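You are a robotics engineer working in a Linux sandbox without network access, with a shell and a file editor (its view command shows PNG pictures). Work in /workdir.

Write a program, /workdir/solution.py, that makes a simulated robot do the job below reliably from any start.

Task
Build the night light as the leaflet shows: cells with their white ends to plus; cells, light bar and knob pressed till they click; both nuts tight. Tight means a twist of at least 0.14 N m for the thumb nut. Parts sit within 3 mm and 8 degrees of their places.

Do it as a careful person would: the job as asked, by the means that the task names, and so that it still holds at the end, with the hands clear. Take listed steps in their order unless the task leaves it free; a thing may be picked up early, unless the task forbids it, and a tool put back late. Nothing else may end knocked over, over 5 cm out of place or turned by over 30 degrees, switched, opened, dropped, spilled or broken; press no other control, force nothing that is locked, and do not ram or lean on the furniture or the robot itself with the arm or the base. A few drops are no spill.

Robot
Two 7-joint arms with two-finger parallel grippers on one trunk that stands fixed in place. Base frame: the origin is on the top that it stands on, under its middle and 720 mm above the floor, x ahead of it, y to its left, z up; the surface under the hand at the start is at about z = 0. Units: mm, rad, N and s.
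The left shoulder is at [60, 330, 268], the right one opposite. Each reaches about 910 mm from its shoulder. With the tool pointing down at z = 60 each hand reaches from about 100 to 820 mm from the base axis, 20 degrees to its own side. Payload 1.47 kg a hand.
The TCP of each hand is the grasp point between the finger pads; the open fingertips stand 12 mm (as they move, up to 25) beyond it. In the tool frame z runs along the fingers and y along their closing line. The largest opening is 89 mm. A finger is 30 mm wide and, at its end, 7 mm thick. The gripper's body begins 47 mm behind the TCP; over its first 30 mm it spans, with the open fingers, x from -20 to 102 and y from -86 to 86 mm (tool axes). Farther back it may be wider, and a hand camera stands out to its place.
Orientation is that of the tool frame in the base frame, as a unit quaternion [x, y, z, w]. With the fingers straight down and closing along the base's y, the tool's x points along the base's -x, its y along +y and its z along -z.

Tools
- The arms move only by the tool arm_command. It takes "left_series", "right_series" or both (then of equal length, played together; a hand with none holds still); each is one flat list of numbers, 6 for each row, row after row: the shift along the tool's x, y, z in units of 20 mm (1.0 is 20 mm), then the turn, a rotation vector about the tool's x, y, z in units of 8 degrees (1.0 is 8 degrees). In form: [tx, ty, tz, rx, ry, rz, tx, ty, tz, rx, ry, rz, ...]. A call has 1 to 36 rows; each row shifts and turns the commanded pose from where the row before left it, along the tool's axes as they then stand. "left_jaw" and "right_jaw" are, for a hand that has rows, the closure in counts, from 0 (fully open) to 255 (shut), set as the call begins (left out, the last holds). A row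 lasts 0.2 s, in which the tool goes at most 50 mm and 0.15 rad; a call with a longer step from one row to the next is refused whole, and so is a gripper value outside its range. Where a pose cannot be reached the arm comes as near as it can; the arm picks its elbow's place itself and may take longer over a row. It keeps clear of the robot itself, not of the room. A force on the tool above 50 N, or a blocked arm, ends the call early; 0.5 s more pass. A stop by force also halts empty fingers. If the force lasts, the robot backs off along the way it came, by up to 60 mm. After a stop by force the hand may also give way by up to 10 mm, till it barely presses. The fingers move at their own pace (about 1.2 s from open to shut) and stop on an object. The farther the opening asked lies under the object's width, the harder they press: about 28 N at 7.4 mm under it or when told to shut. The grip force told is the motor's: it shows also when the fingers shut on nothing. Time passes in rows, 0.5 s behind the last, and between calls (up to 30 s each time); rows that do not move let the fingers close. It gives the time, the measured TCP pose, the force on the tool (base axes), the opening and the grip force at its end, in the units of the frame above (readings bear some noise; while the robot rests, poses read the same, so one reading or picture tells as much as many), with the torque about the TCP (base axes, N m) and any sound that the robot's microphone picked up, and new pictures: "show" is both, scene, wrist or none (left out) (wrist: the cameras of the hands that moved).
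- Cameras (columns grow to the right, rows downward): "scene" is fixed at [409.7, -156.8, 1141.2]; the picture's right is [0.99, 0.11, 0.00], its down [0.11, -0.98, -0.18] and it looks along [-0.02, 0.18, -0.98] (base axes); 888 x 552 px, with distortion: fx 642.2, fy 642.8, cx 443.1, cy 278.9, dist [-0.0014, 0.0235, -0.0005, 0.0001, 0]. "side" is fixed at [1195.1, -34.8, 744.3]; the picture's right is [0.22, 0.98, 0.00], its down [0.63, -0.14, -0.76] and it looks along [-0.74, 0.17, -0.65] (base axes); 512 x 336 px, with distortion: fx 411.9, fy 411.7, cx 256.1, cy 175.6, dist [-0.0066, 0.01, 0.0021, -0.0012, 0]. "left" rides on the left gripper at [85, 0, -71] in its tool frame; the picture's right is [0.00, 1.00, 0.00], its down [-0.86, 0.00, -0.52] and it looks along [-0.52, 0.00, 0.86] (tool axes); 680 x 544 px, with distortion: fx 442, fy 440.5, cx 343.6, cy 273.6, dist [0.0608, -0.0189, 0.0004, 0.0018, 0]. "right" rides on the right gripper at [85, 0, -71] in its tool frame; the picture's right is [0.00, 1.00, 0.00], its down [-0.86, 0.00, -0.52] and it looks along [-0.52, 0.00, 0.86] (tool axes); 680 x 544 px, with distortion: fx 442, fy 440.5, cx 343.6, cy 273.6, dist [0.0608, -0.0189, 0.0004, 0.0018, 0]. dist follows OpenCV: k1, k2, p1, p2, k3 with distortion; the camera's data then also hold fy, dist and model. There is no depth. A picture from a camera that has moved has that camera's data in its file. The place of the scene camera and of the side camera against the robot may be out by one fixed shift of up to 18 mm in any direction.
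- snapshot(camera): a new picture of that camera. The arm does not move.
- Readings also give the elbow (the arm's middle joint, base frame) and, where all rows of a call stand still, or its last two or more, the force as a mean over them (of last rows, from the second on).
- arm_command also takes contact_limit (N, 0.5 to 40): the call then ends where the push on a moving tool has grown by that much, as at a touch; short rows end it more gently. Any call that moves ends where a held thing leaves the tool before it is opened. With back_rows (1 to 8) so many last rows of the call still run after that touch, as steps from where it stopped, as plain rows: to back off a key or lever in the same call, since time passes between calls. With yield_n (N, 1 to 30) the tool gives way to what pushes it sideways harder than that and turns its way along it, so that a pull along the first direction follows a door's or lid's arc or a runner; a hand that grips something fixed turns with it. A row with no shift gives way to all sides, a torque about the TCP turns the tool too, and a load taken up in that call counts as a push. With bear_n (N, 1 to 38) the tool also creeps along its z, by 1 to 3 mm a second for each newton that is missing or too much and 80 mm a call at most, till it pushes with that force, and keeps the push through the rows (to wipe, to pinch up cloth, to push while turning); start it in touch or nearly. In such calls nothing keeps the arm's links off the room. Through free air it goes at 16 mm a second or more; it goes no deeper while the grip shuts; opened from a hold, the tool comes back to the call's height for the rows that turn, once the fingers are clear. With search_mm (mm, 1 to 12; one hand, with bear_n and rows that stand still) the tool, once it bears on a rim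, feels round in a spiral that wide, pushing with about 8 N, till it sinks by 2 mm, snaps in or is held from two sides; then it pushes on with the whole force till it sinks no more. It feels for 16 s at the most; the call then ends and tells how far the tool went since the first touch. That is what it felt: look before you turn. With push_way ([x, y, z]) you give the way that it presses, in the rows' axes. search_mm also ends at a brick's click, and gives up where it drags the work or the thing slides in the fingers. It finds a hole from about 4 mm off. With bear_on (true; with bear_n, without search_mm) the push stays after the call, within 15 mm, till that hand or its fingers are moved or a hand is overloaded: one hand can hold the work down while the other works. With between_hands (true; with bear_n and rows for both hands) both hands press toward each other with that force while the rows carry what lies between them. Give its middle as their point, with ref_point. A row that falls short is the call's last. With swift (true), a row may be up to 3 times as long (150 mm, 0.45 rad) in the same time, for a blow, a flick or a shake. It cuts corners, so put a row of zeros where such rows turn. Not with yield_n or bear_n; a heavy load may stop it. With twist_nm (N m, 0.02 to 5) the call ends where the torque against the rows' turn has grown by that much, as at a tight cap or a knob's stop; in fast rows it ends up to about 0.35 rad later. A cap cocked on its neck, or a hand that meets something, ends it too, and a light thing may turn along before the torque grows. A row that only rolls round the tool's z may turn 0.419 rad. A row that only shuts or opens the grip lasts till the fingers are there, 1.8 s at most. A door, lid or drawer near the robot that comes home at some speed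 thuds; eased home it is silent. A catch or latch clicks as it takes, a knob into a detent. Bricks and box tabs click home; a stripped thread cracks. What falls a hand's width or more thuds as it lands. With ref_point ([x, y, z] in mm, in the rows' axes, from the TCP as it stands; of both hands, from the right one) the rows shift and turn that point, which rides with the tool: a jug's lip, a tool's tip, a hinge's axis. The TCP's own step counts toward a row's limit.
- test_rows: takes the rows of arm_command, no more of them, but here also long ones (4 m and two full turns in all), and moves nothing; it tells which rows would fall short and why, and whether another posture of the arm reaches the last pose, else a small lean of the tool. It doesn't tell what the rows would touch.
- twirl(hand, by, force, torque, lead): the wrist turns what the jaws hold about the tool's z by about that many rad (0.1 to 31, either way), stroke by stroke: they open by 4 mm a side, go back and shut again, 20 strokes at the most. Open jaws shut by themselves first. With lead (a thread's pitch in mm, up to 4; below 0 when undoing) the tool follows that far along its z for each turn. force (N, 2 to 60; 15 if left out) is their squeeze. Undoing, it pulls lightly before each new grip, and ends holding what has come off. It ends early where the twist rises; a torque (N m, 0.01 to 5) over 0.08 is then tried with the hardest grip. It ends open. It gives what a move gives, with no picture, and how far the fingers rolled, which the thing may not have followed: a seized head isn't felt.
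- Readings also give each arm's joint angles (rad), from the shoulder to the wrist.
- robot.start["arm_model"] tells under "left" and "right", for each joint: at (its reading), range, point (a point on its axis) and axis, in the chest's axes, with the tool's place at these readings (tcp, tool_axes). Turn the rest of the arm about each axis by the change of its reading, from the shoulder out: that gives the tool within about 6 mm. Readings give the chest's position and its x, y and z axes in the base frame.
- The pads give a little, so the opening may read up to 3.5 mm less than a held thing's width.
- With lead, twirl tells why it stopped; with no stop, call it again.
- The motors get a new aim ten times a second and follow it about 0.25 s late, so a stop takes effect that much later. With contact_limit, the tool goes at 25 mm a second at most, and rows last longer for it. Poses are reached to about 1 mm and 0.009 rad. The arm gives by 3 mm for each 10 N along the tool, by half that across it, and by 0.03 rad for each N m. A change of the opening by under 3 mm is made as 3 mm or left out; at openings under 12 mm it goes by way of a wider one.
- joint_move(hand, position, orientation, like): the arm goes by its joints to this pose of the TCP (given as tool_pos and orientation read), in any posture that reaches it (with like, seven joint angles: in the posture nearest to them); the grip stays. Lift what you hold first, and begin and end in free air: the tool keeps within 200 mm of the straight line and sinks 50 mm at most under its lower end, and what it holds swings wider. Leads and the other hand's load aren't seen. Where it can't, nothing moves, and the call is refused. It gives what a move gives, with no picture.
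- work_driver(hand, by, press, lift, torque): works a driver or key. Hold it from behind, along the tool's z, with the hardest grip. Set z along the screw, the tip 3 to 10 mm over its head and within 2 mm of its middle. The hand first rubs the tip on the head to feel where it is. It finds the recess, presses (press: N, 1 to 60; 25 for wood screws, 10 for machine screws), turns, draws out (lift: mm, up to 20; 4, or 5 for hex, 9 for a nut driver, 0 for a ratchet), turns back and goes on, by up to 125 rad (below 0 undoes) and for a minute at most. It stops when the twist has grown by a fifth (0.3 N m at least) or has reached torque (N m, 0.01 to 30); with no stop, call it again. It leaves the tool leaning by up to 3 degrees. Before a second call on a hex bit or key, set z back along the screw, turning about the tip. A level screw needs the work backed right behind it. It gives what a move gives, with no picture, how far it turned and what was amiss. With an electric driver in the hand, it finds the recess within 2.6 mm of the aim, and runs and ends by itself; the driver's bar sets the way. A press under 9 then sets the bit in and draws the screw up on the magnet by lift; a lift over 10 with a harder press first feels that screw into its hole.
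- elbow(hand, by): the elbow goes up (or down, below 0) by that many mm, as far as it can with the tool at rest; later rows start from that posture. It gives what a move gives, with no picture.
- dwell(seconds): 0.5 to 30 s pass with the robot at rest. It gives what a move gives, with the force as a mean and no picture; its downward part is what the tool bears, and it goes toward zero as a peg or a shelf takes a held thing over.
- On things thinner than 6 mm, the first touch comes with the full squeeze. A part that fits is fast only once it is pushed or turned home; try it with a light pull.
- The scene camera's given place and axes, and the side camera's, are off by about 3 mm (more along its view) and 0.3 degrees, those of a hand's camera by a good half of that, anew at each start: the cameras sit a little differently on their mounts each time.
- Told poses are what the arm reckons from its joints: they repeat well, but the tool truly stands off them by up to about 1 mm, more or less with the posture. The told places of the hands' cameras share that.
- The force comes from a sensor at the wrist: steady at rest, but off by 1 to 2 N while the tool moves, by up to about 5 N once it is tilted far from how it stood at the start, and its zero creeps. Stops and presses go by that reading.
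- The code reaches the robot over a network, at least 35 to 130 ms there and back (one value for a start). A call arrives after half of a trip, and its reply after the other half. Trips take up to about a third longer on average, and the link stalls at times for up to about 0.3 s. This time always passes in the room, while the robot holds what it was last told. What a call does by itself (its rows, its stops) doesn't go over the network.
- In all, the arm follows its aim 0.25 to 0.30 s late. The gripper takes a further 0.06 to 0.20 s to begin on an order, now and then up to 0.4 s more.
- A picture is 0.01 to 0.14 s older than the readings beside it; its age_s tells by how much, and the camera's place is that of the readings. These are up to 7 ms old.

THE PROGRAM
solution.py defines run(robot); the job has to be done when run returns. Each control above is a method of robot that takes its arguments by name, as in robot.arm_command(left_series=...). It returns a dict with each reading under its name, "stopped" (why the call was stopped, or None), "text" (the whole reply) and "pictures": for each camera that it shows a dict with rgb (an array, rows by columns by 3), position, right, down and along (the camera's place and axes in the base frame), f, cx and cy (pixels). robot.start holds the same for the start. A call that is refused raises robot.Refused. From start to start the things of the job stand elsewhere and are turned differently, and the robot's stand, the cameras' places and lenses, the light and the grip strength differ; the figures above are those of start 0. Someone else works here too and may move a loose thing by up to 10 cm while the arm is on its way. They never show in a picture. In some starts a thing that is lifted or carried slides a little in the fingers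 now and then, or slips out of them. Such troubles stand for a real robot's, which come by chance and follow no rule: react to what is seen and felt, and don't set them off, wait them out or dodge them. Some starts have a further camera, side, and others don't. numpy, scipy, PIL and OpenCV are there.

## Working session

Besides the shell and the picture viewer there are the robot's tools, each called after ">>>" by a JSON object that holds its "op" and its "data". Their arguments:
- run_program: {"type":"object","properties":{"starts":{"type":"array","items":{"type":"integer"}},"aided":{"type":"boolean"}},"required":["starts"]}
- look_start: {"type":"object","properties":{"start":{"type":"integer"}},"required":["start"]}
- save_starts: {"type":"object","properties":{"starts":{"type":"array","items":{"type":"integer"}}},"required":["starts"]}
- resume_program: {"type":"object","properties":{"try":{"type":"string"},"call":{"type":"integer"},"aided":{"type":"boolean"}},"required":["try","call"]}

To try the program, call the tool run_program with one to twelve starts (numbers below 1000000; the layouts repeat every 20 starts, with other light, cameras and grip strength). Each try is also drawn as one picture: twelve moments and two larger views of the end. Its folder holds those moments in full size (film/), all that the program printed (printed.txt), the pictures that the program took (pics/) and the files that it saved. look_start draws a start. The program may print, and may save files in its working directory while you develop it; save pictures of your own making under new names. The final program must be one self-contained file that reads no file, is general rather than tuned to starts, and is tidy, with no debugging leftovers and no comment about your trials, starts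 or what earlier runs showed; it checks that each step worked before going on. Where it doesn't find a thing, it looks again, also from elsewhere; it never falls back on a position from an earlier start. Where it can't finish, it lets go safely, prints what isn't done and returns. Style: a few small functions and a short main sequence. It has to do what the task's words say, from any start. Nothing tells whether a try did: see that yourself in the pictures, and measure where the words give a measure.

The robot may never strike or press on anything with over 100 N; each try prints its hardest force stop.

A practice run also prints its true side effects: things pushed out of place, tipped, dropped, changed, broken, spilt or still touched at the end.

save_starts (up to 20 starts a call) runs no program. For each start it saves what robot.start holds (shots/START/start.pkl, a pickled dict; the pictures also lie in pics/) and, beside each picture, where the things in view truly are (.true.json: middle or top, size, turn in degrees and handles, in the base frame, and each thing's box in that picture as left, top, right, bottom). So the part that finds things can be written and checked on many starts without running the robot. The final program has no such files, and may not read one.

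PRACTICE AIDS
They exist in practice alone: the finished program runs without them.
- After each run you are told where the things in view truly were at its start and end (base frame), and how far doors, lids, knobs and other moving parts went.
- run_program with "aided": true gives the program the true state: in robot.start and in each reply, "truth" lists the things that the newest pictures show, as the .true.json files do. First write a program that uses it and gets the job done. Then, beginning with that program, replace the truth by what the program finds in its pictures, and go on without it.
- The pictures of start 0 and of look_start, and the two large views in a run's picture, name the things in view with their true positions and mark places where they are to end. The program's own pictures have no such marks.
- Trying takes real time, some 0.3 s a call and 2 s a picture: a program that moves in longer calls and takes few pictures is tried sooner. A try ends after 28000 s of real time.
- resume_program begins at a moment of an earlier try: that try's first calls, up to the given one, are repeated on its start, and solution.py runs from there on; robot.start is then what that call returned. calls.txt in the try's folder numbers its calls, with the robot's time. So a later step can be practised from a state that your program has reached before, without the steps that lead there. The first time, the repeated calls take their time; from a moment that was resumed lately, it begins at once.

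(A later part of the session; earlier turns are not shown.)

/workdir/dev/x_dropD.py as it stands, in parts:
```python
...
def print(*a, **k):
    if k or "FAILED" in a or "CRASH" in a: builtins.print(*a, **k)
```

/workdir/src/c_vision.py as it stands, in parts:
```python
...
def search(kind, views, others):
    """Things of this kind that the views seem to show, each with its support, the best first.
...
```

>>> {"op": "run_program", "data": {"starts": [413,414,415,416,417,418,419,401,405,407,409,411], "aided": true}}

```text
start 413: the program ran to its end; ended at 1468 s after 889 calls; force stops 0; side effects: none; picture: runs/047_start413/film.png
truly, at the start (base frame, mm): slotted cover middle [343.0, 81.0, 29.0], turned 45.0 degrees; forest panel middle [626.0, 88.0, 38.0], turned 45.0 degrees; mountain panel middle [566.0, 148.0, 52.0], turned 45.0 degrees; sun panel middle [505.0, 210.0, 68.0], turned 45.0 degrees; battery cell middle [161.0, -218.0, 7.0], turned 79.0 degrees; battery cell middle [317.0, -152.0, 17.0], turned 2.0 degrees; light bar middle [506.0, -129.0, 12.0], turned 85.0 degrees; thumb nut middle [209.0, -131.0, 29.0], turned 45.0 degrees; thumb nut middle [255.0, -85.0, 29.0], turned 45.0 degrees; dimmer knob middle [313.0, -288.0, 18.0], turned -42.0 degrees; night light leaflet middle [218.0, 236.0, 133.0], turned 51.0 degrees; night light base middle [438.0, -14.0, 39.0], turned 45.0 degrees
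truly, at the end (base frame, mm): slotted cover middle [425.0, -1.0, 39.0], turned 45.0 degrees; forest panel middle [436.0, -12.0, 77.0], turned 45.0 degrees; mountain panel middle [426.0, -1.0, 91.0], turned 45.0 degrees; sun panel middle [414.0, 9.0, 108.0], turned 44.0 degrees; battery cell middle [404.0, -22.0, 31.0], turned 45.0 degrees; battery cell middle [446.0, 19.0, 31.0], turned 45.0 degrees; light bar middle [425.0, -1.0, 40.0], turned -135.0 degrees; thumb nut middle [366.0, -60.0, 65.0], turned 9.0 degrees; thumb nut middle [485.0, 58.0, 65.0], turned 16.0 degrees; dimmer knob middle [459.0, -35.0, 31.0], turned -24.0 degrees; night light leaflet middle [218.0, 236.0, 133.0], turned 51.0 degrees

start 414: the program ran to its end; ended at 1708 s after 988 calls; force stops 0; side effects: none; picture: runs/047_start414/film.png
truly, at the start (base frame, mm): slotted cover middle [331.0, 57.0, 29.0], turned 63.0 degrees; forest panel middle [626.0, 88.0, 38.0], turned 45.0 degrees; mountain panel middle [566.0, 148.0, 52.0], turned 45.0 degrees; sun panel middle [505.0, 210.0, 68.0], turned 45.0 degrees; battery cell middle [183.0, -212.0, 12.0], turned 25.0 degrees; battery cell middle [148.0, -199.0, 7.0], turned -4.0 degrees; light bar middle [396.0, -183.0, 17.0], turned -63.0 degrees; thumb nut middle [209.0, -131.0, 29.0], turned 45.0 degrees; thumb nut middle [255.0, -85.0, 29.0], turned 45.0 degrees; dimmer knob middle [101.0, -63.0, 11.0], turned -136.0 degrees; night light leaflet middle [294.0, 316.0, 133.0], turned 51.0 degrees; night light kit board middle [417.0, 7.0, 14.0], turned 45.0 degrees; night light base middle [438.0, -14.0, 39.0], turned 45.0 degrees
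truly, at the end (base frame, mm): slotted cover middle [427.0, 2.0, 39.0], turned 45.0 degrees; forest panel middle [438.0, -8.0, 77.0], turned 46.0 degrees; mountain panel middle [428.0, 2.0, 91.0], turned 45.0 degrees; sun panel middle [417.0, 13.0, 108.0], turned 46.0 degrees; battery cell middle [448.0, 22.0, 31.0], turned 46.0 degrees; battery cell middle [407.0, -20.0, 31.0], turned 45.0 degrees; light bar middle [428.0, 2.0, 40.0], turned 45.0 degrees; thumb nut middle [487.0, 61.0, 65.0], turned 33.0 degrees; thumb nut middle [369.0, -58.0, 65.0], turned 9.0 degrees; dimmer knob middle [462.0, -32.0, 31.0], turned 94.0 degrees; night light leaflet middle [294.0, 316.0, 133.0], turned 51.0 degrees
the arm found no way

start 415: the program ran to its end; ended at 1511 s after 904 calls; force stops 0; side effects: none; picture: runs/047_start415/film.png
truly, at the start (base frame, mm): slotted cover middle [356.0, 98.0, 29.0], turned 75.0 degrees; forest panel middle [626.0, 88.0, 38.0], turned 45.0 degrees; mountain panel middle [566.0, 148.0, 52.0], turned 45.0 degrees; sun panel middle [505.0, 210.0, 68.0], turned 45.0 degrees; battery cell middle [200.0, -216.0, 14.0], turned -149.0 degrees; battery cell middle [441.0, -225.0, 12.0], turned -25.0 degrees; light bar middle [282.0, -294.0, 7.0], turned -44.0 degrees; thumb nut middle [209.0, -131.0, 29.0], turned 45.0 degrees; thumb nut middle [255.0, -85.0, 29.0], turned 45.0 degrees; dimmer knob middle [209.0, 38.0, 13.0], turned -39.0 degrees; night light base middle [438.0, -14.0, 39.0], turned 45.0 degrees; night light kit board middle [417.0, 7.0, 14.0], turned 45.0 degrees; night light leaflet middle [218.0, 235.0, 133.0], turned 46.0 degrees
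truly, at the end (base frame, mm): slotted cover middle [427.0, 2.0, 39.0], turned 44.0 degrees; forest panel middle [438.0, -9.0, 77.0], turned 43.0 degrees; mountain panel middle [427.0, 2.0, 91.0], turned 43.0 degrees; sun panel middle [417.0, 13.0, 108.0], turned 44.0 degrees; battery cell middle [448.0, 21.0, 31.0], turned 44.0 degrees; battery cell middle [405.0, -20.0, 31.0], turned 44.0 degrees; light bar middle [427.0, 1.0, 40.0], turned -136.0 degrees; thumb nut middle [487.0, 59.0, 65.0], turned 17.0 degrees; thumb nut middle [366.0, -57.0, 65.0], turned -24.0 degrees; dimmer knob middle [460.0, -33.0, 31.0], turned 40.0 degrees; night light leaflet middle [218.0, 235.0, 133.0], turned 46.0 degrees

start 416: the program ran to its end; ended at 1457 s after 851 calls; force stops 0; side effects: none; picture: runs/047_start416/film.png
truly, at the start (base frame, mm): slotted cover middle [325.0, 99.0, 29.0], turned -126.0 degrees; forest panel middle [661.0, 124.0, 38.0], turned 45.0 degrees; mountain panel middle [601.0, 184.0, 52.0], turned 45.0 degrees; sun panel middle [540.0, 245.0, 68.0], turned 45.0 degrees; battery cell middle [193.0, -170.0, 7.0], turned -106.0 degrees; battery cell middle [610.0, 95.0, 17.0], turned -48.0 degrees; light bar middle [342.0, -199.0, 20.0], turned -112.0 degrees; thumb nut middle [244.0, -95.0, 29.0], turned 45.0 degrees; thumb nut middle [290.0, -49.0, 29.0], turned 45.0 degrees; dimmer knob middle [276.0, -122.0, 18.0], turned 124.0 degrees; night light leaflet middle [279.0, 298.0, 133.0], turned 46.0 degrees; night light kit board middle [453.0, 42.0, 14.0], turned 45.0 degrees; night light base middle [474.0, 21.0, 39.0], turned 45.0 degrees
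truly, at the end (base frame, mm): slotted cover middle [459.0, 33.0, 39.0], turned -135.0 degrees; forest panel middle [470.0, 22.0, 77.0], turned 45.0 degrees; mountain panel middle [459.0, 33.0, 91.0], turned 44.0 degrees; sun panel middle [449.0, 44.0, 108.0], turned 45.0 degrees; battery cell middle [438.0, 12.0, 31.0], turned 44.0 degrees; battery cell middle [480.0, 53.0, 31.0], turned 44.0 degrees; light bar middle [460.0, 33.0, 40.0], turned 45.0 degrees; thumb nut middle [400.0, -26.0, 65.0], turned 9.0 degrees; thumb nut middle [520.0, 92.0, 65.0], turned 27.0 degrees; dimmer knob middle [494.0, -1.0, 31.0], turned -49.0 degrees; night light leaflet middle [279.0, 298.0, 133.0], turned 46.0 degrees

start 417: the program ran to its end; ended at 1492 s after 890 calls; force stops 0; side effects: none; picture: runs/047_start417/film.png
truly, at the start (base frame, mm): slotted cover middle [337.0, 61.0, 29.0], turned -148.0 degrees; forest panel middle [626.0, 88.0, 38.0], turned 45.0 degrees; mountain panel middle [566.0, 148.0, 52.0], turned 45.0 degrees; sun panel middle [505.0, 210.0, 68.0], turned 45.0 degrees; battery cell middle [215.0, -311.0, 7.0], turned -3.0 degrees; battery cell middle [462.0, -157.0, 17.0], turned 135.0 degrees; light bar middle [417.0, -225.0, 12.0], turned 80.0 degrees; thumb nut middle [209.0, -131.0, 29.0], turned 45.0 degrees; thumb nut middle [255.0, -85.0, 29.0], turned 45.0 degrees; dimmer knob middle [277.0, -152.0, 18.0], turned 64.0 degrees; night light leaflet middle [272.0, 295.0, 133.0], turned 42.0 degrees; night light kit board middle [417.0, 7.0, 14.0], turned 45.0 degrees; night light base middle [438.0, -14.0, 39.0], turned 45.0 degrees
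truly, at the end (base frame, mm): slotted cover middle [423.0, 1.0, 39.0], turned -136.0 degrees; forest panel middle [433.0, -10.0, 77.0], turned 44.0 degrees; mountain panel middle [423.0, 2.0, 91.0], turned 44.0 degrees; sun panel middle [413.0, 12.0, 108.0], turned 43.0 degrees; battery cell middle [401.0, -20.0, 31.0], turned 44.0 degrees; battery cell middle [444.0, 21.0, 31.0], turned 44.0 degrees; light bar middle [423.0, 1.0, 40.0], turned 44.0 degrees; thumb nut middle [484.0, 59.0, 65.0], turned 32.0 degrees; thumb nut middle [362.0, -57.0, 65.0], turned -26.0 degrees; dimmer knob middle [456.0, -34.0, 31.0], turned -27.0 degrees; night light leaflet middle [272.0, 295.0, 133.0], turned 42.0 degrees

start 418: the program ran to its end; ended at 1602 s after 883 calls; force stops 0; side effects: none; picture: runs/047_start418/film.png
truly, at the start (base frame, mm): slotted cover middle [385.0, 100.0, 29.0], turned 90.0 degrees; forest panel middle [580.0, 305.0, 38.0], turned 90.0 degrees; mountain panel middle [495.0, 305.0, 52.0], turned 90.0 degrees; sun panel middle [409.0, 305.0, 68.0], turned 90.0 degrees; battery cell middle [508.0, -222.0, 12.0], turned -92.0 degrees; battery cell middle [568.0, -135.0, 17.0], turned -137.0 degrees; light bar middle [669.0, 111.0, 12.0], turned 113.0 degrees; thumb nut middle [440.0, -145.0, 29.0], turned 90.0 degrees; thumb nut middle [440.0, -80.0, 29.0], turned 90.0 degrees; dimmer knob middle [663.0, -4.0, 8.0], turned 106.0 degrees; night light kit board middle [490.0, 100.0, 14.0], turned 90.0 degrees; night light base middle [520.0, 100.0, 39.0], turned 90.0 degrees; night light leaflet middle [166.0, 7.0, 133.0], turned 92.0 degrees
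truly, at the end (base frame, mm): slotted cover middle [503.0, 99.0, 39.0], turned 89.0 degrees; forest panel middle [518.0, 99.0, 77.0], turned 89.0 degrees; mountain panel middle [503.0, 100.0, 91.0], turned 89.0 degrees; sun panel middle [488.0, 100.0, 108.0], turned 90.0 degrees; battery cell middle [502.0, 70.0, 31.0], turned 89.0 degrees; battery cell middle [503.0, 129.0, 31.0], turned 89.0 degrees; light bar middle [502.0, 100.0, 40.0], turned 89.0 degrees; thumb nut middle [504.0, 184.0, 65.0], turned 59.0 degrees; thumb nut middle [501.0, 16.0, 65.0], turned 43.0 degrees; dimmer knob middle [550.0, 99.0, 31.0], turned 119.0 degrees

start 419: the program ran to its end; ended at 1547 s after 922 calls; force stops 0; side effects: none; picture: runs/047_start419/film.png
truly, at the start (base frame, mm): slotted cover middle [382.0, 75.0, 29.0], turned 67.0 degrees; forest panel middle [580.0, 305.0, 38.0], turned 90.0 degrees; mountain panel middle [495.0, 305.0, 52.0], turned 90.0 degrees; sun panel middle [408.0, 305.0, 68.0], turned 90.0 degrees; battery cell middle [536.0, -238.0, 7.0], turned -1.0 degrees; battery cell middle [356.0, -122.0, 17.0], turned 80.0 degrees; light bar middle [584.0, -152.0, 20.0], turned -25.0 degrees; thumb nut middle [440.0, -145.0, 29.0], turned 90.0 degrees; thumb nut middle [440.0, -80.0, 29.0], turned 90.0 degrees; dimmer knob middle [640.0, -56.0, 18.0], turned -38.0 degrees; night light leaflet middle [190.0, 43.0, 133.0], turned 86.0 degrees; night light kit board middle [490.0, 100.0, 14.0], turned 90.0 degrees; night light base middle [520.0, 100.0, 39.0], turned 90.0 degrees
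truly, at the end (base frame, mm): slotted cover middle [497.0, 103.0, 39.0], turned 91.0 degrees; forest panel middle [512.0, 103.0, 77.0], turned 91.0 degrees; mountain panel middle [497.0, 103.0, 91.0], turned 91.0 degrees; sun panel middle [482.0, 102.0, 108.0], turned -89.0 degrees; battery cell middle [498.0, 73.0, 31.0], turned 91.0 degrees; battery cell middle [497.0, 132.0, 31.0], turned 91.0 degrees; light bar middle [498.0, 103.0, 40.0], turned 91.0 degrees; thumb nut middle [499.0, 19.0, 65.0], turned 62.0 degrees; thumb nut middle [496.0, 187.0, 65.0], turned 137.0 degrees; dimmer knob middle [546.0, 103.0, 31.0], turned -60.0 degrees
the thumb nut slipped out of the fingers
the sun panel is not where it was

start 401: the program ran to its end; ended at 1327 s after 793 calls; force stops 0; side effects: none; picture: runs/047_start401/film.png
truly, at the start (base frame, mm): slotted cover middle [413.0, 87.0, 29.0], turned -100.0 degrees; forest panel middle [580.0, 305.0, 38.0], turned 90.0 degrees; mountain panel middle [495.0, 305.0, 52.0], turned 90.0 degrees; sun panel middle [408.0, 305.0, 68.0], turned 90.0 degrees; battery cell middle [477.0, -242.0, 7.0], turned 126.0 degrees; battery cell middle [529.0, -143.0, 17.0], turned 178.0 degrees; light bar middle [551.0, -51.0, 21.0], turned 162.0 degrees; thumb nut middle [440.0, -145.0, 29.0], turned 90.0 degrees; thumb nut middle [440.0, -80.0, 29.0], turned 90.0 degrees; dimmer knob middle [331.0, -103.0, 18.0], turned 8.0 degrees; night light leaflet middle [172.0, -12.0, 133.0], turned 94.0 degrees; night light kit board middle [490.0, 100.0, 14.0], turned 90.0 degrees; night light base middle [520.0, 100.0, 39.0], turned 90.0 degrees
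truly, at the end (base frame, mm): slotted cover middle [500.0, 101.0, 39.0], turned -91.0 degrees; forest panel middle [515.0, 101.0, 77.0], turned 90.0 degrees; mountain panel middle [500.0, 102.0, 91.0], turned 89.0 degrees; sun panel middle [485.0, 102.0, 108.0], turned 90.0 degrees; battery cell middle [500.0, 71.0, 31.0], turned 89.0 degrees; battery cell middle [501.0, 130.0, 31.0], turned 89.0 degrees; light bar middle [500.0, 101.0, 40.0], turned -91.0 degrees; thumb nut middle [499.0, 17.0, 65.0], turned 46.0 degrees; thumb nut middle [501.0, 185.0, 65.0], turned 58.0 degrees; dimmer knob middle [548.0, 100.0, 31.0], turned 56.0 degrees

start 405: the program ran to its end; ended at 1388 s after 818 calls; force stops 0; side effects: none; picture: runs/047_start405/film.png
truly, at the start (base frame, mm): slotted cover middle [367.0, 35.0, 29.0], turned 106.0 degrees; forest panel middle [580.0, 205.0, 38.0], turned 90.0 degrees; mountain panel middle [495.0, 205.0, 52.0], turned 90.0 degrees; sun panel middle [410.0, 205.0, 68.0], turned 90.0 degrees; battery cell middle [527.0, -338.0, 7.0], turned -25.0 degrees; battery cell middle [380.0, -164.0, 17.0], turned -35.0 degrees; light bar middle [535.0, -162.0, 19.0], turned -169.0 degrees; thumb nut middle [440.0, -245.0, 29.0], turned 90.0 degrees; thumb nut middle [440.0, -180.0, 29.0], turned 90.0 degrees; dimmer knob middle [663.0, -213.0, 11.0], turned -98.0 degrees; night light base middle [520.0, 0.0, 39.0], turned 90.0 degrees; night light kit board middle [490.0, 0.0, 14.0], turned 90.0 degrees; night light leaflet middle [181.0, -31.0, 133.0], turned 94.0 degrees
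truly, at the end (base frame, mm): slotted cover middle [498.0, 1.0, 39.0], turned 89.0 degrees; forest panel middle [513.0, 1.0, 77.0], turned 88.0 degrees; mountain panel middle [499.0, 1.0, 91.0], turned 89.0 degrees; sun panel middle [483.0, 1.0, 108.0], turned 89.0 degrees; battery cell middle [498.0, -29.0, 31.0], turned 89.0 degrees; battery cell middle [500.0, 30.0, 31.0], turned 88.0 degrees; light bar middle [499.0, 1.0, 40.0], turned 89.0 degrees; thumb nut middle [501.0, 85.0, 65.0], turned 55.0 degrees; thumb nut middle [497.0, -83.0, 65.0], turned 42.0 degrees; dimmer knob middle [547.0, 0.0, 31.0], turned -97.0 degrees

start 407: the program ran to its end; ended at 1423 s after 832 calls; force stops 0; side effects: none; picture: runs/047_start407/film.png
truly, at the start (base frame, mm): slotted cover middle [374.0, -31.0, 29.0], turned 68.0 degrees; forest panel middle [580.0, 205.0, 38.0], turned 90.0 degrees; mountain panel middle [495.0, 205.0, 52.0], turned 90.0 degrees; sun panel middle [408.0, 205.0, 68.0], turned 90.0 degrees; battery cell middle [468.0, -343.0, 7.0], turned -154.0 degrees; battery cell middle [365.0, -216.0, 17.0], turned -77.0 degrees; light bar middle [613.0, -155.0, 18.0], turned -86.0 degrees; thumb nut middle [440.0, -245.0, 29.0], turned 90.0 degrees; thumb nut middle [440.0, -180.0, 29.0], turned 90.0 degrees; dimmer knob middle [553.0, -208.0, 18.0], turned -80.0 degrees; night light base middle [520.0, 0.0, 39.0], turned 90.0 degrees; night light kit board middle [490.0, 0.0, 14.0], turned 90.0 degrees; night light leaflet middle [176.0, -37.0, 133.0], turned 89.0 degrees
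truly, at the end (base frame, mm): slotted cover middle [496.0, 6.0, 39.0], turned 90.0 degrees; forest panel middle [511.0, 6.0, 77.0], turned 91.0 degrees; mountain panel middle [496.0, 6.0, 91.0], turned 91.0 degrees; sun panel middle [481.0, 6.0, 108.0], turned 90.0 degrees; battery cell middle [497.0, -25.0, 31.0], turned 91.0 degrees; battery cell middle [496.0, 34.0, 31.0], turned 90.0 degrees; light bar middle [496.0, 5.0, 40.0], turned -90.0 degrees; thumb nut middle [497.0, -79.0, 65.0], turned 38.0 degrees; thumb nut middle [496.0, 89.0, 65.0], turned 58.0 degrees; dimmer knob middle [544.0, 6.0, 31.0], turned -82.0 degrees
the light bar was not caught

start 409: the program ran to its end; ended at 1383 s after 835 calls; force stops 0; side effects: none; picture: runs/047_start409/film.png
truly, at the start (base frame, mm): slotted cover middle [385.0, 0.0, 29.0], turned 90.0 degrees; forest panel middle [580.0, 205.0, 38.0], turned 90.0 degrees; mountain panel middle [495.0, 205.0, 52.0], turned 90.0 degrees; sun panel middle [408.0, 205.0, 68.0], turned 90.0 degrees; battery cell middle [479.0, -324.0, 7.0], turned -148.0 degrees; battery cell middle [381.0, -307.0, 15.0], turned 98.0 degrees; light bar middle [627.0, -160.0, 17.0], turned -78.0 degrees; thumb nut middle [440.0, -245.0, 29.0], turned 90.0 degrees; thumb nut middle [440.0, -180.0, 29.0], turned 90.0 degrees; dimmer knob middle [567.0, -272.0, 18.0], turned 157.0 degrees; night light leaflet middle [204.0, 33.0, 133.0], turned 87.0 degrees; night light kit board middle [490.0, 0.0, 14.0], turned 90.0 degrees; night light base middle [520.0, 0.0, 39.0], turned 90.0 degrees
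truly, at the end (base frame, mm): slotted cover middle [493.0, 1.0, 39.0], turned 90.0 degrees; forest panel middle [508.0, 1.0, 77.0], turned 90.0 degrees; mountain panel middle [494.0, 1.0, 91.0], turned 90.0 degrees; sun panel middle [479.0, 1.0, 108.0], turned 90.0 degrees; battery cell middle [494.0, -28.0, 31.0], turned 90.0 degrees; battery cell middle [494.0, 31.0, 31.0], turned 90.0 degrees; light bar middle [494.0, 2.0, 40.0], turned -90.0 degrees; thumb nut middle [494.0, -82.0, 65.0], turned 48.0 degrees; thumb nut middle [493.0, 86.0, 65.0], turned 57.0 degrees; dimmer knob middle [542.0, 2.0, 31.0], turned 83.0 degrees

start 411: the program ran to its end; ended at 1433 s after 833 calls; force stops 0; side effects: none; picture: runs/047_start411/film.png
truly, at the start (base frame, mm): slotted cover middle [385.0, 100.0, 29.0], turned 90.0 degrees; forest panel middle [580.0, 305.0, 38.0], turned 90.0 degrees; mountain panel middle [495.0, 305.0, 52.0], turned 90.0 degrees; sun panel middle [408.0, 305.0, 68.0], turned 90.0 degrees; battery cell middle [488.0, -215.0, 7.0], turned 176.0 degrees; battery cell middle [573.0, -111.0, 17.0], turned -116.0 degrees; light bar middle [638.0, -187.0, 12.0], turned -178.0 degrees; thumb nut middle [440.0, -145.0, 29.0], turned 90.0 degrees; thumb nut middle [440.0, -80.0, 29.0], turned 90.0 degrees; dimmer knob middle [378.0, -215.0, 8.0], turned -162.0 degrees; night light leaflet middle [195.0, 58.0, 133.0], turned 91.0 degrees; night light kit board middle [490.0, 100.0, 14.0], turned 90.0 degrees; night light base middle [520.0, 100.0, 39.0], turned 90.0 degrees
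truly, at the end (base frame, mm): slotted cover middle [498.0, 103.0, 39.0], turned 90.0 degrees; forest panel middle [513.0, 102.0, 77.0], turned 90.0 degrees; mountain panel middle [497.0, 102.0, 91.0], turned 90.0 degrees; sun panel middle [483.0, 103.0, 108.0], turned 90.0 degrees; battery cell middle [498.0, 73.0, 31.0], turned 90.0 degrees; battery cell middle [498.0, 132.0, 31.0], turned 89.0 degrees; light bar middle [498.0, 103.0, 40.0], turned 90.0 degrees; thumb nut middle [499.0, 187.0, 65.0], turned 70.0 degrees; thumb nut middle [498.0, 19.0, 65.0], turned 39.0 degrees; dimmer knob middle [546.0, 102.0, 31.0], turned -85.0 degrees
```

```bash
cd /workdir; for d in runs/047_start*; do echo "== $d"; grep -E "WRING|TROUBLE|limit|check failed|Traceback" $d/log.txt | cut -c1-130; done
```

```text
== runs/047_start401
#352 624s WRING 0.25 zero -0.02 grip 28.1 z 89.7
#514 900s WRING 0.24 zero 0.01 grip 27.8 z 88.8
#560 968s WRING 0.25 zero -0.05 grip 27.4 z 88.7
== runs/047_start405
#336 595s WRING 0.24 zero -0.02 grip 27.2 z 88.4
#501 885s WRING 0.25 zero 0.0 grip 27.6 z 88.9
#545 954s WRING 0.22 zero -0.01 grip 27.9 z 88.2
== runs/047_start407
#130 247s !!! TROUBLE the light bar was not caught 8.8
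#379 680s WRING 0.26 zero 0.0 grip 28.1 z 88.8
#544 969s WRING 0.22 zero 0.02 grip 27.9 z 87.9
#591 1041s WRING 0.25 zero 0.0 grip 28.1 z 87.9
== runs/047_start409
#383 656s WRING 0.29 zero 0.01 grip 28.4 z 89.2
#553 941s WRING 0.23 zero -0.03 grip 27.9 z 89.8
#597 1009s WRING 0.24 zero 0.01 grip 28.0 z 88.8
== runs/047_start411
#390 704s WRING 0.27 zero -0.01 grip 27.7 z 88.1
#551 988s WRING 0.25 zero 0.0 grip 28.2 z 89.4
#593 1058s WRING 0.24 zero 0.01 grip 27.8 z 88.8
== runs/047_start413
#417 713s WRING 0.24 zero 0.02 grip 27.9 z 89.6
#595 1009s WRING 0.24 zero -0.01 grip 27.7 z 90.1
#646 1092s WRING 0.21 zero 0.03 grip 27.3 z 89.5
== runs/047_start414
#429 731s WRING 0.29 zero -0.03 grip 27.9 z 89.1
#602 1035s WRING 0.25 zero -0.01 grip 28.1 z 89.0
#650 1113s WRING 0.23 zero -0.02 grip 27.7 z 89.2
#687 1175s !!! TROUBLE the arm found no way 
#688 1176s !!! TROUBLE the knob slipped out of the fingers 
== runs/047_start415
#411 700s WRING 0.26 zero -0.01 grip 28.0 z 89.4
#591 999s WRING 0.24 zero 0.02 grip 27.7 z 88.6
#637 1073s WRING 0.24 zero 0.0 grip 27.5 z 89.5
== runs/047_start416
#382 673s WRING 0.28 zero 0.01 grip 27.8 z 89.7
#564 986s WRING 0.21 zero 0.01 grip 27.6 z 89.2
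#613 1062s WRING 0.24 zero 0.01 grip 27.9 z 88.8
== runs/047_start417
#419 715s WRING 0.25 zero 0.0 grip 27.9 z 89.2
#605 1026s WRING 0.25 zero -0.02 grip 27.6 z 88.3
#651 1104s WRING 0.25 zero 0.01 grip 27.9 z 89.1
== runs/047_start418
#407 794s WRING 0.26 zero -0.02 grip 28.0 z 89.0
#587 1113s WRING 0.24 zero 0.0 grip 28.0 z 88.6
#629 1180s WRING 0.26 zero 0.0 grip 27.3 z 88.5
== runs/047_start419
#355 613s WRING 0.30 zero 0.02 grip 28.5 z 89.5
#379 652s !!! TROUBLE the thumb nut slipped out of the fingers 
#563 980s WRING 0.25 zero 0.01 grip 27.8 z 88.1
#605 1048s WRING 0.27 zero 0.02 grip 28.5 z 89.0
#863 1452s !!! TROUBLE the sun panel is not where it was 
```

```bash
cd /workdir; cat > dev/chk.py <<'EOF'
import re,glob,sys
for d in sorted(glob.glob(f'/workdir/runs/{sys.argv[1]}_start*')):
    out=[]
    for l in open(d+'/log.txt'):
        m=re.search(r'TRUE (check0?) toolyaw (\S+) gap (\S+) Mz (\S+) nut \[(.*)\]',l)
        if m:
            if m[1]=='check0': out.append([]); z=float(m[4]); y0=float(m[5]) if m[5] else None
            else: out[-1].append(f"{float(m[4])-z:.2f}@{(float(m[5])-y0+180)%360-180:.0f}" if m[5] and y0 is not None else f"{float(m[4])-z:.2f}@?")
    print(d[-3:],' || '.join(' '.join(o) for o in out))
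EOF
python dev/chk.py 047
```

```text
401 0.07@0 0.01@0 0.22@0 0.30@-4 0.33@-9 0.30@-13 || 0.10@0 0.26@-1 0.30@-6 0.29@-10 0.27@-13 0.27@-13
405 0.19@-1 0.19@-1 0.14@-1 0.09@-1 0.08@-1 0.27@-1 || 0.06@0 0.09@0 0.28@-1 0.24@-5 0.28@-10 0.25@-12
407 0.06@0 0.07@0 0.23@0 0.30@-4 0.30@-9 0.35@-13 || 0.19@0 0.12@0 0.07@0 -0.02@0 0.16@-1 0.31@-3
409 0.09@0 0.04@0 0.25@0 0.30@-4 0.31@-9 0.32@-13 || 0.06@0 0.16@0 0.31@-1 0.30@-6 0.31@-7 0.23@-7
411 0.26@-1 0.29@-6 0.29@-10 0.28@-13 0.22@-13 0.18@-13 || 0.11@0 0.09@-1 0.00@-1 0.17@-1 0.26@-4 0.29@-8
413 0.10@0 0.06@0 0.25@-1 0.28@-5 0.25@-9 0.28@-13 || 0.08@0 0.09@0 0.26@-1 0.33@-5 0.25@-10 0.30@-15
414 0.25@-5 0.22@-10 0.25@-14 0.24@-14 0.18@-15 0.15@-15 || 0.08@0 0.12@0 0.25@-1 0.27@-6 0.26@-10 0.33@-15
415 0.02@0 0.02@0 0.11@-1 0.26@-5 0.32@-9 0.31@-13 || 0.04@0 0.24@-1 0.25@-5 0.32@-10 0.33@-15 0.27@-17
416 0.10@0 0.04@0 0.22@-1 0.23@-5 0.23@-10 0.19@-14 || 0.09@0 -0.01@0 0.26@-1 0.27@-5 0.27@-9 0.29@-14
417 0.14@0 0.19@0 0.10@0 0.01@0 0.15@0 0.29@-3 || 0.06@0 0.06@0 0.23@-1 0.19@-4 0.27@-9 0.34@-14
418 0.09@-1 0.10@-1 0.27@-1 0.32@-5 0.34@-9 0.27@-13 || 0.26@-2 0.31@-7 0.31@-11 0.34@-16 0.33@-20 0.32@-22
419 0.06@0 0.12@0 0.26@-1 0.30@-5 0.23@-8 0.26@-8 || 0.32@-5 0.28@-9 0.25@-9 0.20@-9 0.16@-9 0.08@-9
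```

```bash
cd /workdir; grep -n -A26 "^#67[89] \|^#680 " runs/047_start414/log.txt | cut -c1-190 | head -60; echo ......; grep -n -B12 -A40 "sun panel is not where" runs/047_start419/log.txt | cut -c1-190
```

```text
......
662-#853 1435s    touch True l [483.8 102.0 162.7] gap 4.0 F [0.2 -0.3 1.2] Mz -0.02
663-#855 1438s released
664-#856 1439s    go l [484 73 226] q [0.5 0.1 0.0 1.9 -0.0 1.1 -1.0] links 45
665-#859 1444s    go l [513 102 226] q [0.5 0.1 -0.1 1.9 0.0 1.1 0.5] links 45
666-#860 1445s   refit base n2 0.60 [516.7 102.8 39.3] yaw 91.0 lean 0.0 | d [0.7 -0.2 0.3] yaw 91 tilt 0
667-#860 1445s   refit sun panel n2 0.48 [474.0 107.4 107.0] yaw 97.7 lean 143.0 | d [-4.0 4.4 -1.0] yaw 91 tilt 5
668-#860 1445s seat? sun panel inf miss [-9.8 5.2 -1.2]
669-#860 1445s plan sun panel direct inf 
670-#860 1445s plan sun panel passing inf 
671-#860 1445s plan sun panel detour 3.6 left gap 17 grip [-53.4 -0.0 2.0] z [0.50 0.00 0.87] tool z [-0.10 0.11 -0.99]
672-#860 1445s plan sun panel detour 3.6 left gap 17 grip [-53.4 -0.0 2.0] z [0.50 0.00 0.87] tool z [-0.10 0.11 -0.99]
673-#862 1451s    go l [484 113 228] q [0.5 0.1 0.0 1.9 -0.1 1.3 -0.9] links 45
674:#863 1452s !!! TROUBLE the sun panel is not where it was 
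675-#865 1455s    go l [517 54 190] q [0.5 0.2 0.0 1.8 -0.0 1.1 -1.0] links 45
676-#868 1461s    go l [519 103 198] q [0.6 0.0 -0.1 2.2 -0.2 0.7 0.7] links 45
677-#869 1461s   refit board n2 0.70 [491.7 98.5 12.9] yaw 90.3 lean 0.0 | d [1.7 -1.5 -1.1] yaw 90 tilt 0
678-#869 1461s   refit base n2 0.62 [517.0 102.2 39.4] yaw 91.1 lean 0.0 | d [1.0 -0.8 0.4] yaw 91 tilt 0
679-#870 1463s    go l [503 107 226] q [0.6 0.1 -0.1 1.9 0.0 1.1 0.5] links 45
680-#872 1466s    go l [474 136 226] q [0.6 -0.0 -0.1 2.1 -0.0 1.1 2.0] links 45
681-#873 1467s   refit base n2 0.69 [516.9 102.5 39.3] yaw 91.1 lean 0.0 | d [0.9 -0.5 0.3] yaw 91 tilt 0
682-#873 1467s   refit sun panel n2 0.84 [478.4 102.1 107.6] yaw -89.0 lean 5.1 | d [0.4 -0.9 -0.4] yaw 91 tilt 5
683-#873 1467s seat? sun panel inf miss [-5.6 0.2 -0.7]
684-#873 1467s plan sun panel direct 1.9 left gap 17 grip [-0.0 -0.0 112.9] z [0.00 0.00 -1.00] tool z [0.09 0.00 -1.00]
685-#873 1467s plan sun panel passing inf 
686-#875 1471s    go l [470 102 207] q [0.6 -0.0 -0.1 2.2 -0.1 0.9 2.2] links 45
687-#877 1473s    reach err [0.0 0.3 -0.1] l [471.3 101.8 188.2] gap 17.2 F [0.0 0.0 0.0] Mz 0.03
688-#878 1476s    touch False l [473.5 101.1 162.7] gap 17.2 F [0.1 0.1 0.2] Mz 0.03
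689-#879 1478s picked sun panel last look 0.88 [478.4 101.8 107.7] yaw -89.2 lean 5.0 in tool [0.3 0.0 55.1] gap 4.0 F [0.8 0.3 0.2]
690-#884 1488s    go l [439 102 206] q [0.5 -0.1 0.0 2.2 0.0 1.0 -1.0] links 45
691-#885 1489s   held 0.86 in tool [0.4 -0.1 55.0] turn [0.0 -0.0 -0.1] [439.0 100.7 151.5] yaw 91.3 lean 0.1 | d [1.0 -0.3 0.5] yaw -89 tilt 0
692-#885 1489s   refit base n1 0.61 [517.6 102.8 39.1] yaw 91.3 lean 0.0 | d [1.6 -0.2 0.1] yaw 91 tilt 0
693-#886 1492s    go l [485 103 190] q [0.5 0.1 0.0 2.1 0.0 1.0 -1.1] links 45
694-#887 1494s   held 0.85 in tool [0.4 -0.1 54.8] turn [0.0 -0.0 -0.1] [484.6 102.5 135.3] yaw 91.4 lean 0.1 | d [0.6 -0.5 0.3] yaw -89 tilt 0
695-#887 1494s   refit base n2 0.56 [517.3 102.7 39.3] yaw 91.3 lean 0.0 | d [1.3 -0.3 0.3] yaw 91 tilt 0
696-#888 1495s    reach err [-0.0 -0.3 0.1] l [478.2 102.1 187.2] gap 4.0 F [0.0 0.0 0.0] Mz 0.02
697-#889 1498s     >> stopped in row 12 (left hand): the force on the tool changed by as much as was asked; the commanded pose now lies on the row's line, as far along as the tool got
698-#889 1498s    touch True l [479.2 101.9 171.1] gap 4.0 F [0.1 0.2 1.1] Mz 0.02
699-#890 1499s    tapped [0.4 -0.1 54.8]
700-#894 1503s    reach err [0.7 0.0 -0.2] l [484.9 102.5 180.9] gap 4.0 F [0.0 0.0 0.0] Mz 0.02
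701-#895 1506s     >> stopped in row 8 (left hand): the force on the tool changed by as much as was asked; the commanded pose now lies on the row's line, as far along as the tool got
702-#895 1506s    touch True l [485.2 102.8 171.1] gap 4.0 F [0.0 0.0 0.9] Mz 0.02
703-#896 1507s    push 4 l [484.5 103.2 171.2] gap 4.0 F [-0.4 -0.1 3.6] Mz 0.03
704-#897 1508s     >> stopped in row 3 (left hand): the force on the tool changed by as much as was asked; the commanded pose now lies on the row's line, as far along as the tool got
705-#897 1508s    touch True l [484.3 103.0 171.2] gap 4.0 F [0.1 0.0 1.3] Mz 0.02
706-#898 1509s    push 4 l [483.9 103.4 171.4] gap 4.0 F [0.7 -0.5 2.6] Mz 0.04
707-#899 1510s     >> stopped in row 3 (left hand): the force on the tool changed by as much as was asked; the commanded pose now lies on the row's line, as far along as the tool got
708-#899 1510s    touch True l [483.8 103.7 170.7] gap 4.0 F [-0.4 -0.3 0.1] Mz 0.01
709-#900 1511s    push 4 l [482.7 103.3 169.6] gap 4.0 F [0.6 -0.8 0.6] Mz 0.01
710-#902 1515s    go l [439 102 206] q [0.5 -0.1 0.0 2.2 0.0 1.0 -1.0] links 45
711-#903 1516s   held 0.86 in tool [0.4 -0.1 55.0] turn [0.0 -0.0 -0.1] [439.7 100.8 151.1] yaw 91.3 lean 0.1 | d [0.7 -0.2 0.1] yaw -89 tilt 0
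712-#903 1516s   refit base n1 0.57 [517.6 102.7 39.0] yaw 91.3 lean 0.0 | d [1.6 -0.3 -0.0] yaw 91 tilt 0
713-#904 1519s    go l [485 103 190] q [0.5 0.1 0.0 2.1 0.0 1.0 -1.1] links 45
714-#905 1520s   held 0.85 in tool [0.4 -0.1 54.9] turn [0.0 -0.0 -0.1] [484.5 101.8 134.9] yaw 91.3 lean 0.1 | d [0.5 -0.2 -0.1] yaw -89 tilt 0
```

View /workdir/runs/047_start419/film.png

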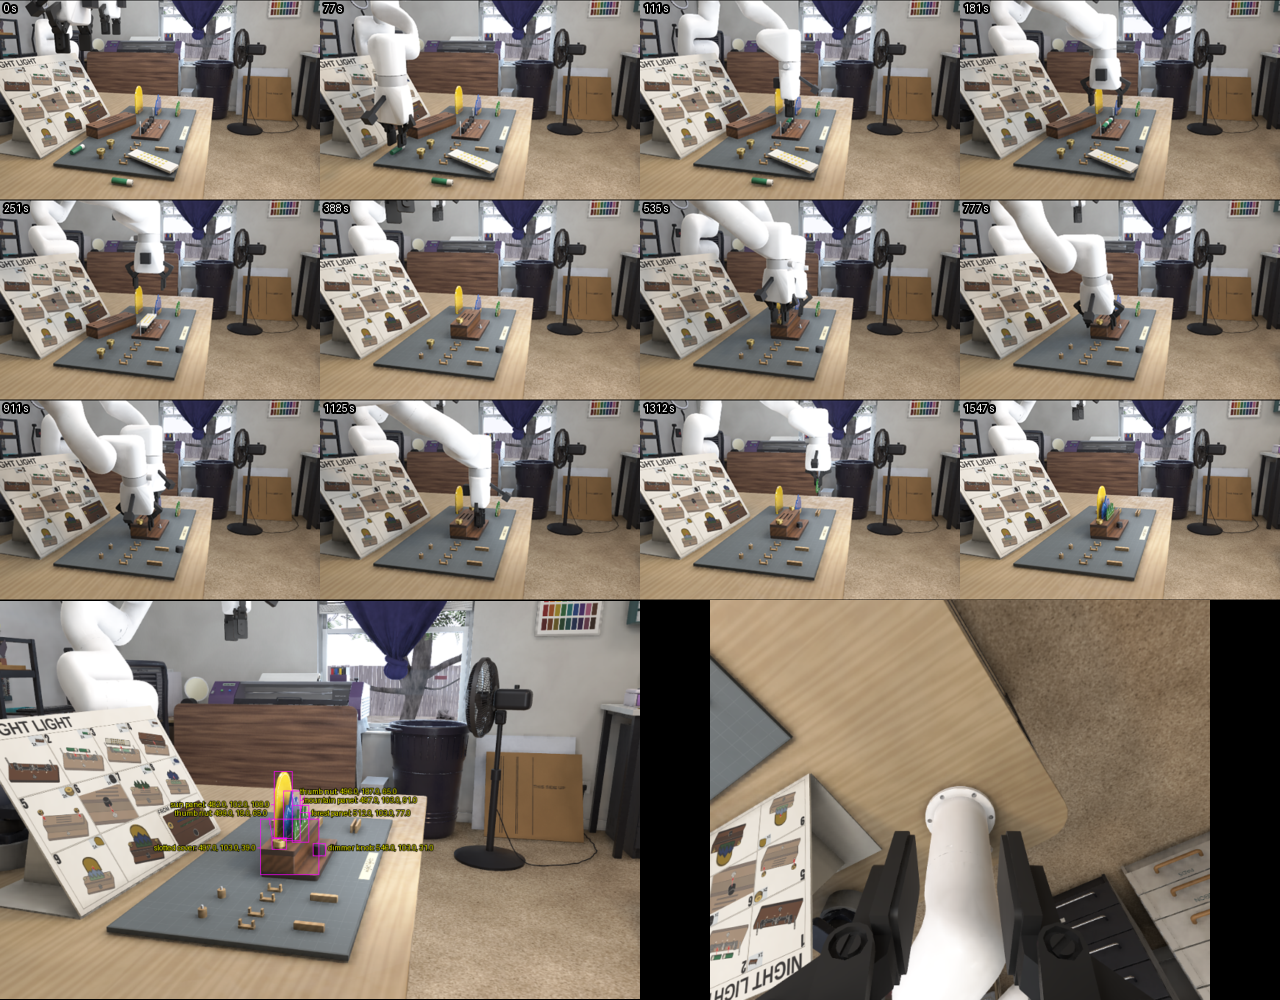

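```bash
cd /workdir; grep -n -B16 -A30 "found no way" runs/047_start414/log.txt | cut -c1-220; sed -n 683,690p runs/047_start414/calls.txt | cut -c1-400
```

```text
489-#661 1130s === DONE thumb nut (4 cpu)
490-#663 1134s    go l [122 -63 76] q [1.2 0.1 0.1 2.4 0.4 0.8 1.0] links 45
491-#665 1137s    go l [102 -83 76] q [0.9 0.3 0.6 2.1 -0.2 1.1 0.1] links 29
492-#666 1138s   refit board n2 0.58 [418.1 9.1 13.8] yaw 45.4 lean 0.0 | d [1.1 2.1 -0.2] yaw 45 tilt 0
493-#666 1138s   refit knob n2 0.73 [101.8 -63.0 10.3] yaw 136.4 lean 90.4 | d [0.8 0.0 -0.7] yaw -136 tilt 90
494-#670 1146s    go l [120 -52 76] q [2.2 -0.0 -0.9 2.6 0.5 0.5 -1.7] links 30
495-#673 1149s    go l [123 -63 76] q [1.2 0.1 0.0 2.4 0.4 0.8 -2.2] links 45
496-#674 1150s   refit knob n4 0.62 [101.3 -63.0 10.0] yaw -46.5 lean 91.6 | d [0.3 -0.0 -1.0] yaw -136 tilt 90
497-#674 1150s seat? knob inf miss [-359.2 -30.6 -21.1]
498-#674 1150s plan knob direct inf 
499-#674 1150s plan knob detour 16.2 left gap 34 grip [-22.7 -0.0 6.4] z [0.91 0.00 0.42] tool z [-0.27 0.28 -0.92]
500-#674 1150s plan knob detour 16.2 left gap 34 grip [-22.7 -0.0 6.4] z [0.91 0.00 0.42] tool z [-0.27 0.28 -0.92]
501-#676 1160s    go l [114 -76 74] q [1.3 0.3 0.0 2.1 0.2 1.1 -2.8] links 45
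502-#681 1166s    reach err [-0.5 0.7 0.1] l [105.9 -67.4 47.6] gap 34.5 F [0.0 0.0 0.0] Mz 0.0
503-#682 1168s    touch False l [102.4 -62.8 32.4] gap 34.5 F [0.1 0.0 0.2] Mz 0.0
504-#683 1170s picked knob last look 0.49 [101.3 -62.9 10.0] yaw -46.8 lean 91.7 in tool [-8.1 -0.0 21.0] gap 21.6 F [0.0 -0.1 0.5]
505:#687 1175s REFUSED joint_move it found no way there; nothing moved
506:#687 1175s !!! TROUBLE the arm found no way 
507-#688 1176s     >> stopped in row 6 (left hand): the held thing left the tool; the commanded pose is now the measured one
508-#688 1176s !!! TROUBLE the knob slipped out of the fingers 
509-#689 1178s    go l [397 13 190] q [0.9 0.0 -0.2 2.1 0.0 1.0 -2.9] links 45
510-#692 1187s    go l [464 31 190] q [0.7 0.1 -0.0 2.0 0.0 1.0 1.7] links 45
511-#693 1188s   refit board n2 0.59 [418.1 7.9 13.1] yaw 45.1 lean 0.0 | d [1.1 0.9 -0.9] yaw 45 tilt 0
512-#693 1188s   refit base n2 0.72 [439.3 -11.5 38.9] yaw 45.0 lean 0.0 | d [-0.7 0.5 -0.1] yaw 45 tilt 0
513-#696 1194s    go l [146 -59 140] q [2.4 -0.2 -1.1 2.4 -0.3 0.8 2.1] links 29
514-#699 1202s    go l [125 -95 77] q [1.3 0.3 0.1 2.1 0.1 1.0 -2.9] links 45
515-#700 1203s   refit board n2 0.66 [417.2 8.5 13.7] yaw 45.3 lean 0.0 | d [0.2 1.5 -0.3] yaw 45 tilt 0
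516-#700 1203s   refit knob n2 0.44 [83.2 -79.9 9.7] yaw -71.5 lean 24.3 | d [0.2 -1.9 -1.3] yaw 152 tilt 90
517-#700 1203s search knob 0.80 [82.6 -79.6 8.9] yaw 65.0 lean 93.8 | d [-0.4 -1.6 -2.1] yaw 152 tilt 90
518-#701 1212s    go l [100 -90 75] q [1.4 0.2 0.0 2.2 0.3 0.9 0.7] links 45
519-#703 1214s    go l [83 -99 75] q [0.9 0.4 0.6 2.1 -0.3 1.1 0.1] links 34
520-#704 1215s   refit board n2 0.67 [418.2 7.2 13.8] yaw 45.1 lean 0.0 | d [1.2 0.2 -0.2] yaw 45 tilt 0
521-#704 1215s   refit knob n2 0.77 [83.2 -78.8 9.9] yaw 64.3 lean 92.1 | d [0.2 -0.8 -1.1] yaw 152 tilt 90
522-#706 1220s    go l [104 -79 76] q [1.2 0.1 0.1 2.4 0.4 0.8 -2.1] links 36
523-#708 1222s    go l [104 -79 76] q [1.2 0.1 0.1 2.4 0.4 0.7 -2.1] links 37
524-#709 1223s   refit knob n4 0.66 [83.3 -78.9 10.1] yaw -119.2 lean 89.3 | d [0.3 -0.9 -0.9] yaw 152 tilt 90
525-#709 1223s seat? knob inf miss [-377.3 -46.1 -21.0]
526-#709 1223s plan knob direct inf 
527-#709 1223s plan knob detour inf  (4 cpu)
528-#709 1223s plan knob detour 2.9 left gap 34 grip [23.1 0.7 8.0] z [-0.96 -0.28 0.07] tool z [-0.21 0.21 -0.96] (11 cpu)
529-#709 1223s plan knob detour inf  (4 cpu)
530-#709 1223s plan knob detour 3.6 left gap 34 grip [23.1 0.7 8.0] z [-0.96 -0.28 0.07] tool z [-0.21 0.21 -0.96] (16 cpu)
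531-#711 1259s    go l [93 -89 76] q [1.4 0.2 0.0 2.2 0.2 1.0 0.5] links 43
532-#713 1262s    reach err [-0.1 -0.1 0.1] l [86.8 -82.6 48.6] gap 34.5 F [0.0 0.0 0.0] Mz 0.01
533-#714 1264s    touch False l [84.0 -79.1 32.6] gap 34.5 F [-0.2 -0.1 0.0] Mz 0.01
534-#715 1266s picked knob last look 0.79 [83.1 -78.4 10.2] yaw -119.4 lean 89.3 in tool [6.1 0.0 22.7] gap 16.4 F [-0.2 -0.3 0.3]
535-#720 1273s    go l [321 31 79] q [1.0 0.2 -0.0 2.2 -0.3 1.1 -0.4] links 45
536-#721 1274s    reach err [0.2 0.3 0.2] l [320.7 30.9 62.2] gap 16.0 F [0.0 0.0 0.0] Mz -0.03
683 1170.0 s arm_command
684 1172.0 s arm_command
685 1173.5 s arm_command
686 1174.8 s joint_move
687 1176.4 s arm_command
688 1178.0 s joint_move
689 1180.0 s arm_command
690 1180.8 s arm_command
```

```bash
cd /workdir; for d in runs/047_start*; do echo "== $d"; grep -E "refit (sun|mountain|forest) panel" $d/log.txt | awk '$0~/\[/' | cut -c1-130 | sed 's/  */ /g'; done | grep -v "lean 0\.[0-9] " | head -70
```

```text
== runs/047_start401
== runs/047_start405
== runs/047_start407
== runs/047_start409
== runs/047_start411
== runs/047_start413
== runs/047_start414
== runs/047_start415
== runs/047_start416
== runs/047_start417
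== runs/047_start418
== runs/047_start419
#860 1445s refit sun panel n2 0.48 [474.0 107.4 107.0] yaw 97.7 lean 143.0 | d [-4.0 4.4 -1.0] yaw 91 tilt 5
#873 1467s refit sun panel n2 0.84 [478.4 102.1 107.6] yaw -89.0 lean 5.1 | d [0.4 -0.9 -0.4] yaw 91 tilt 5
```

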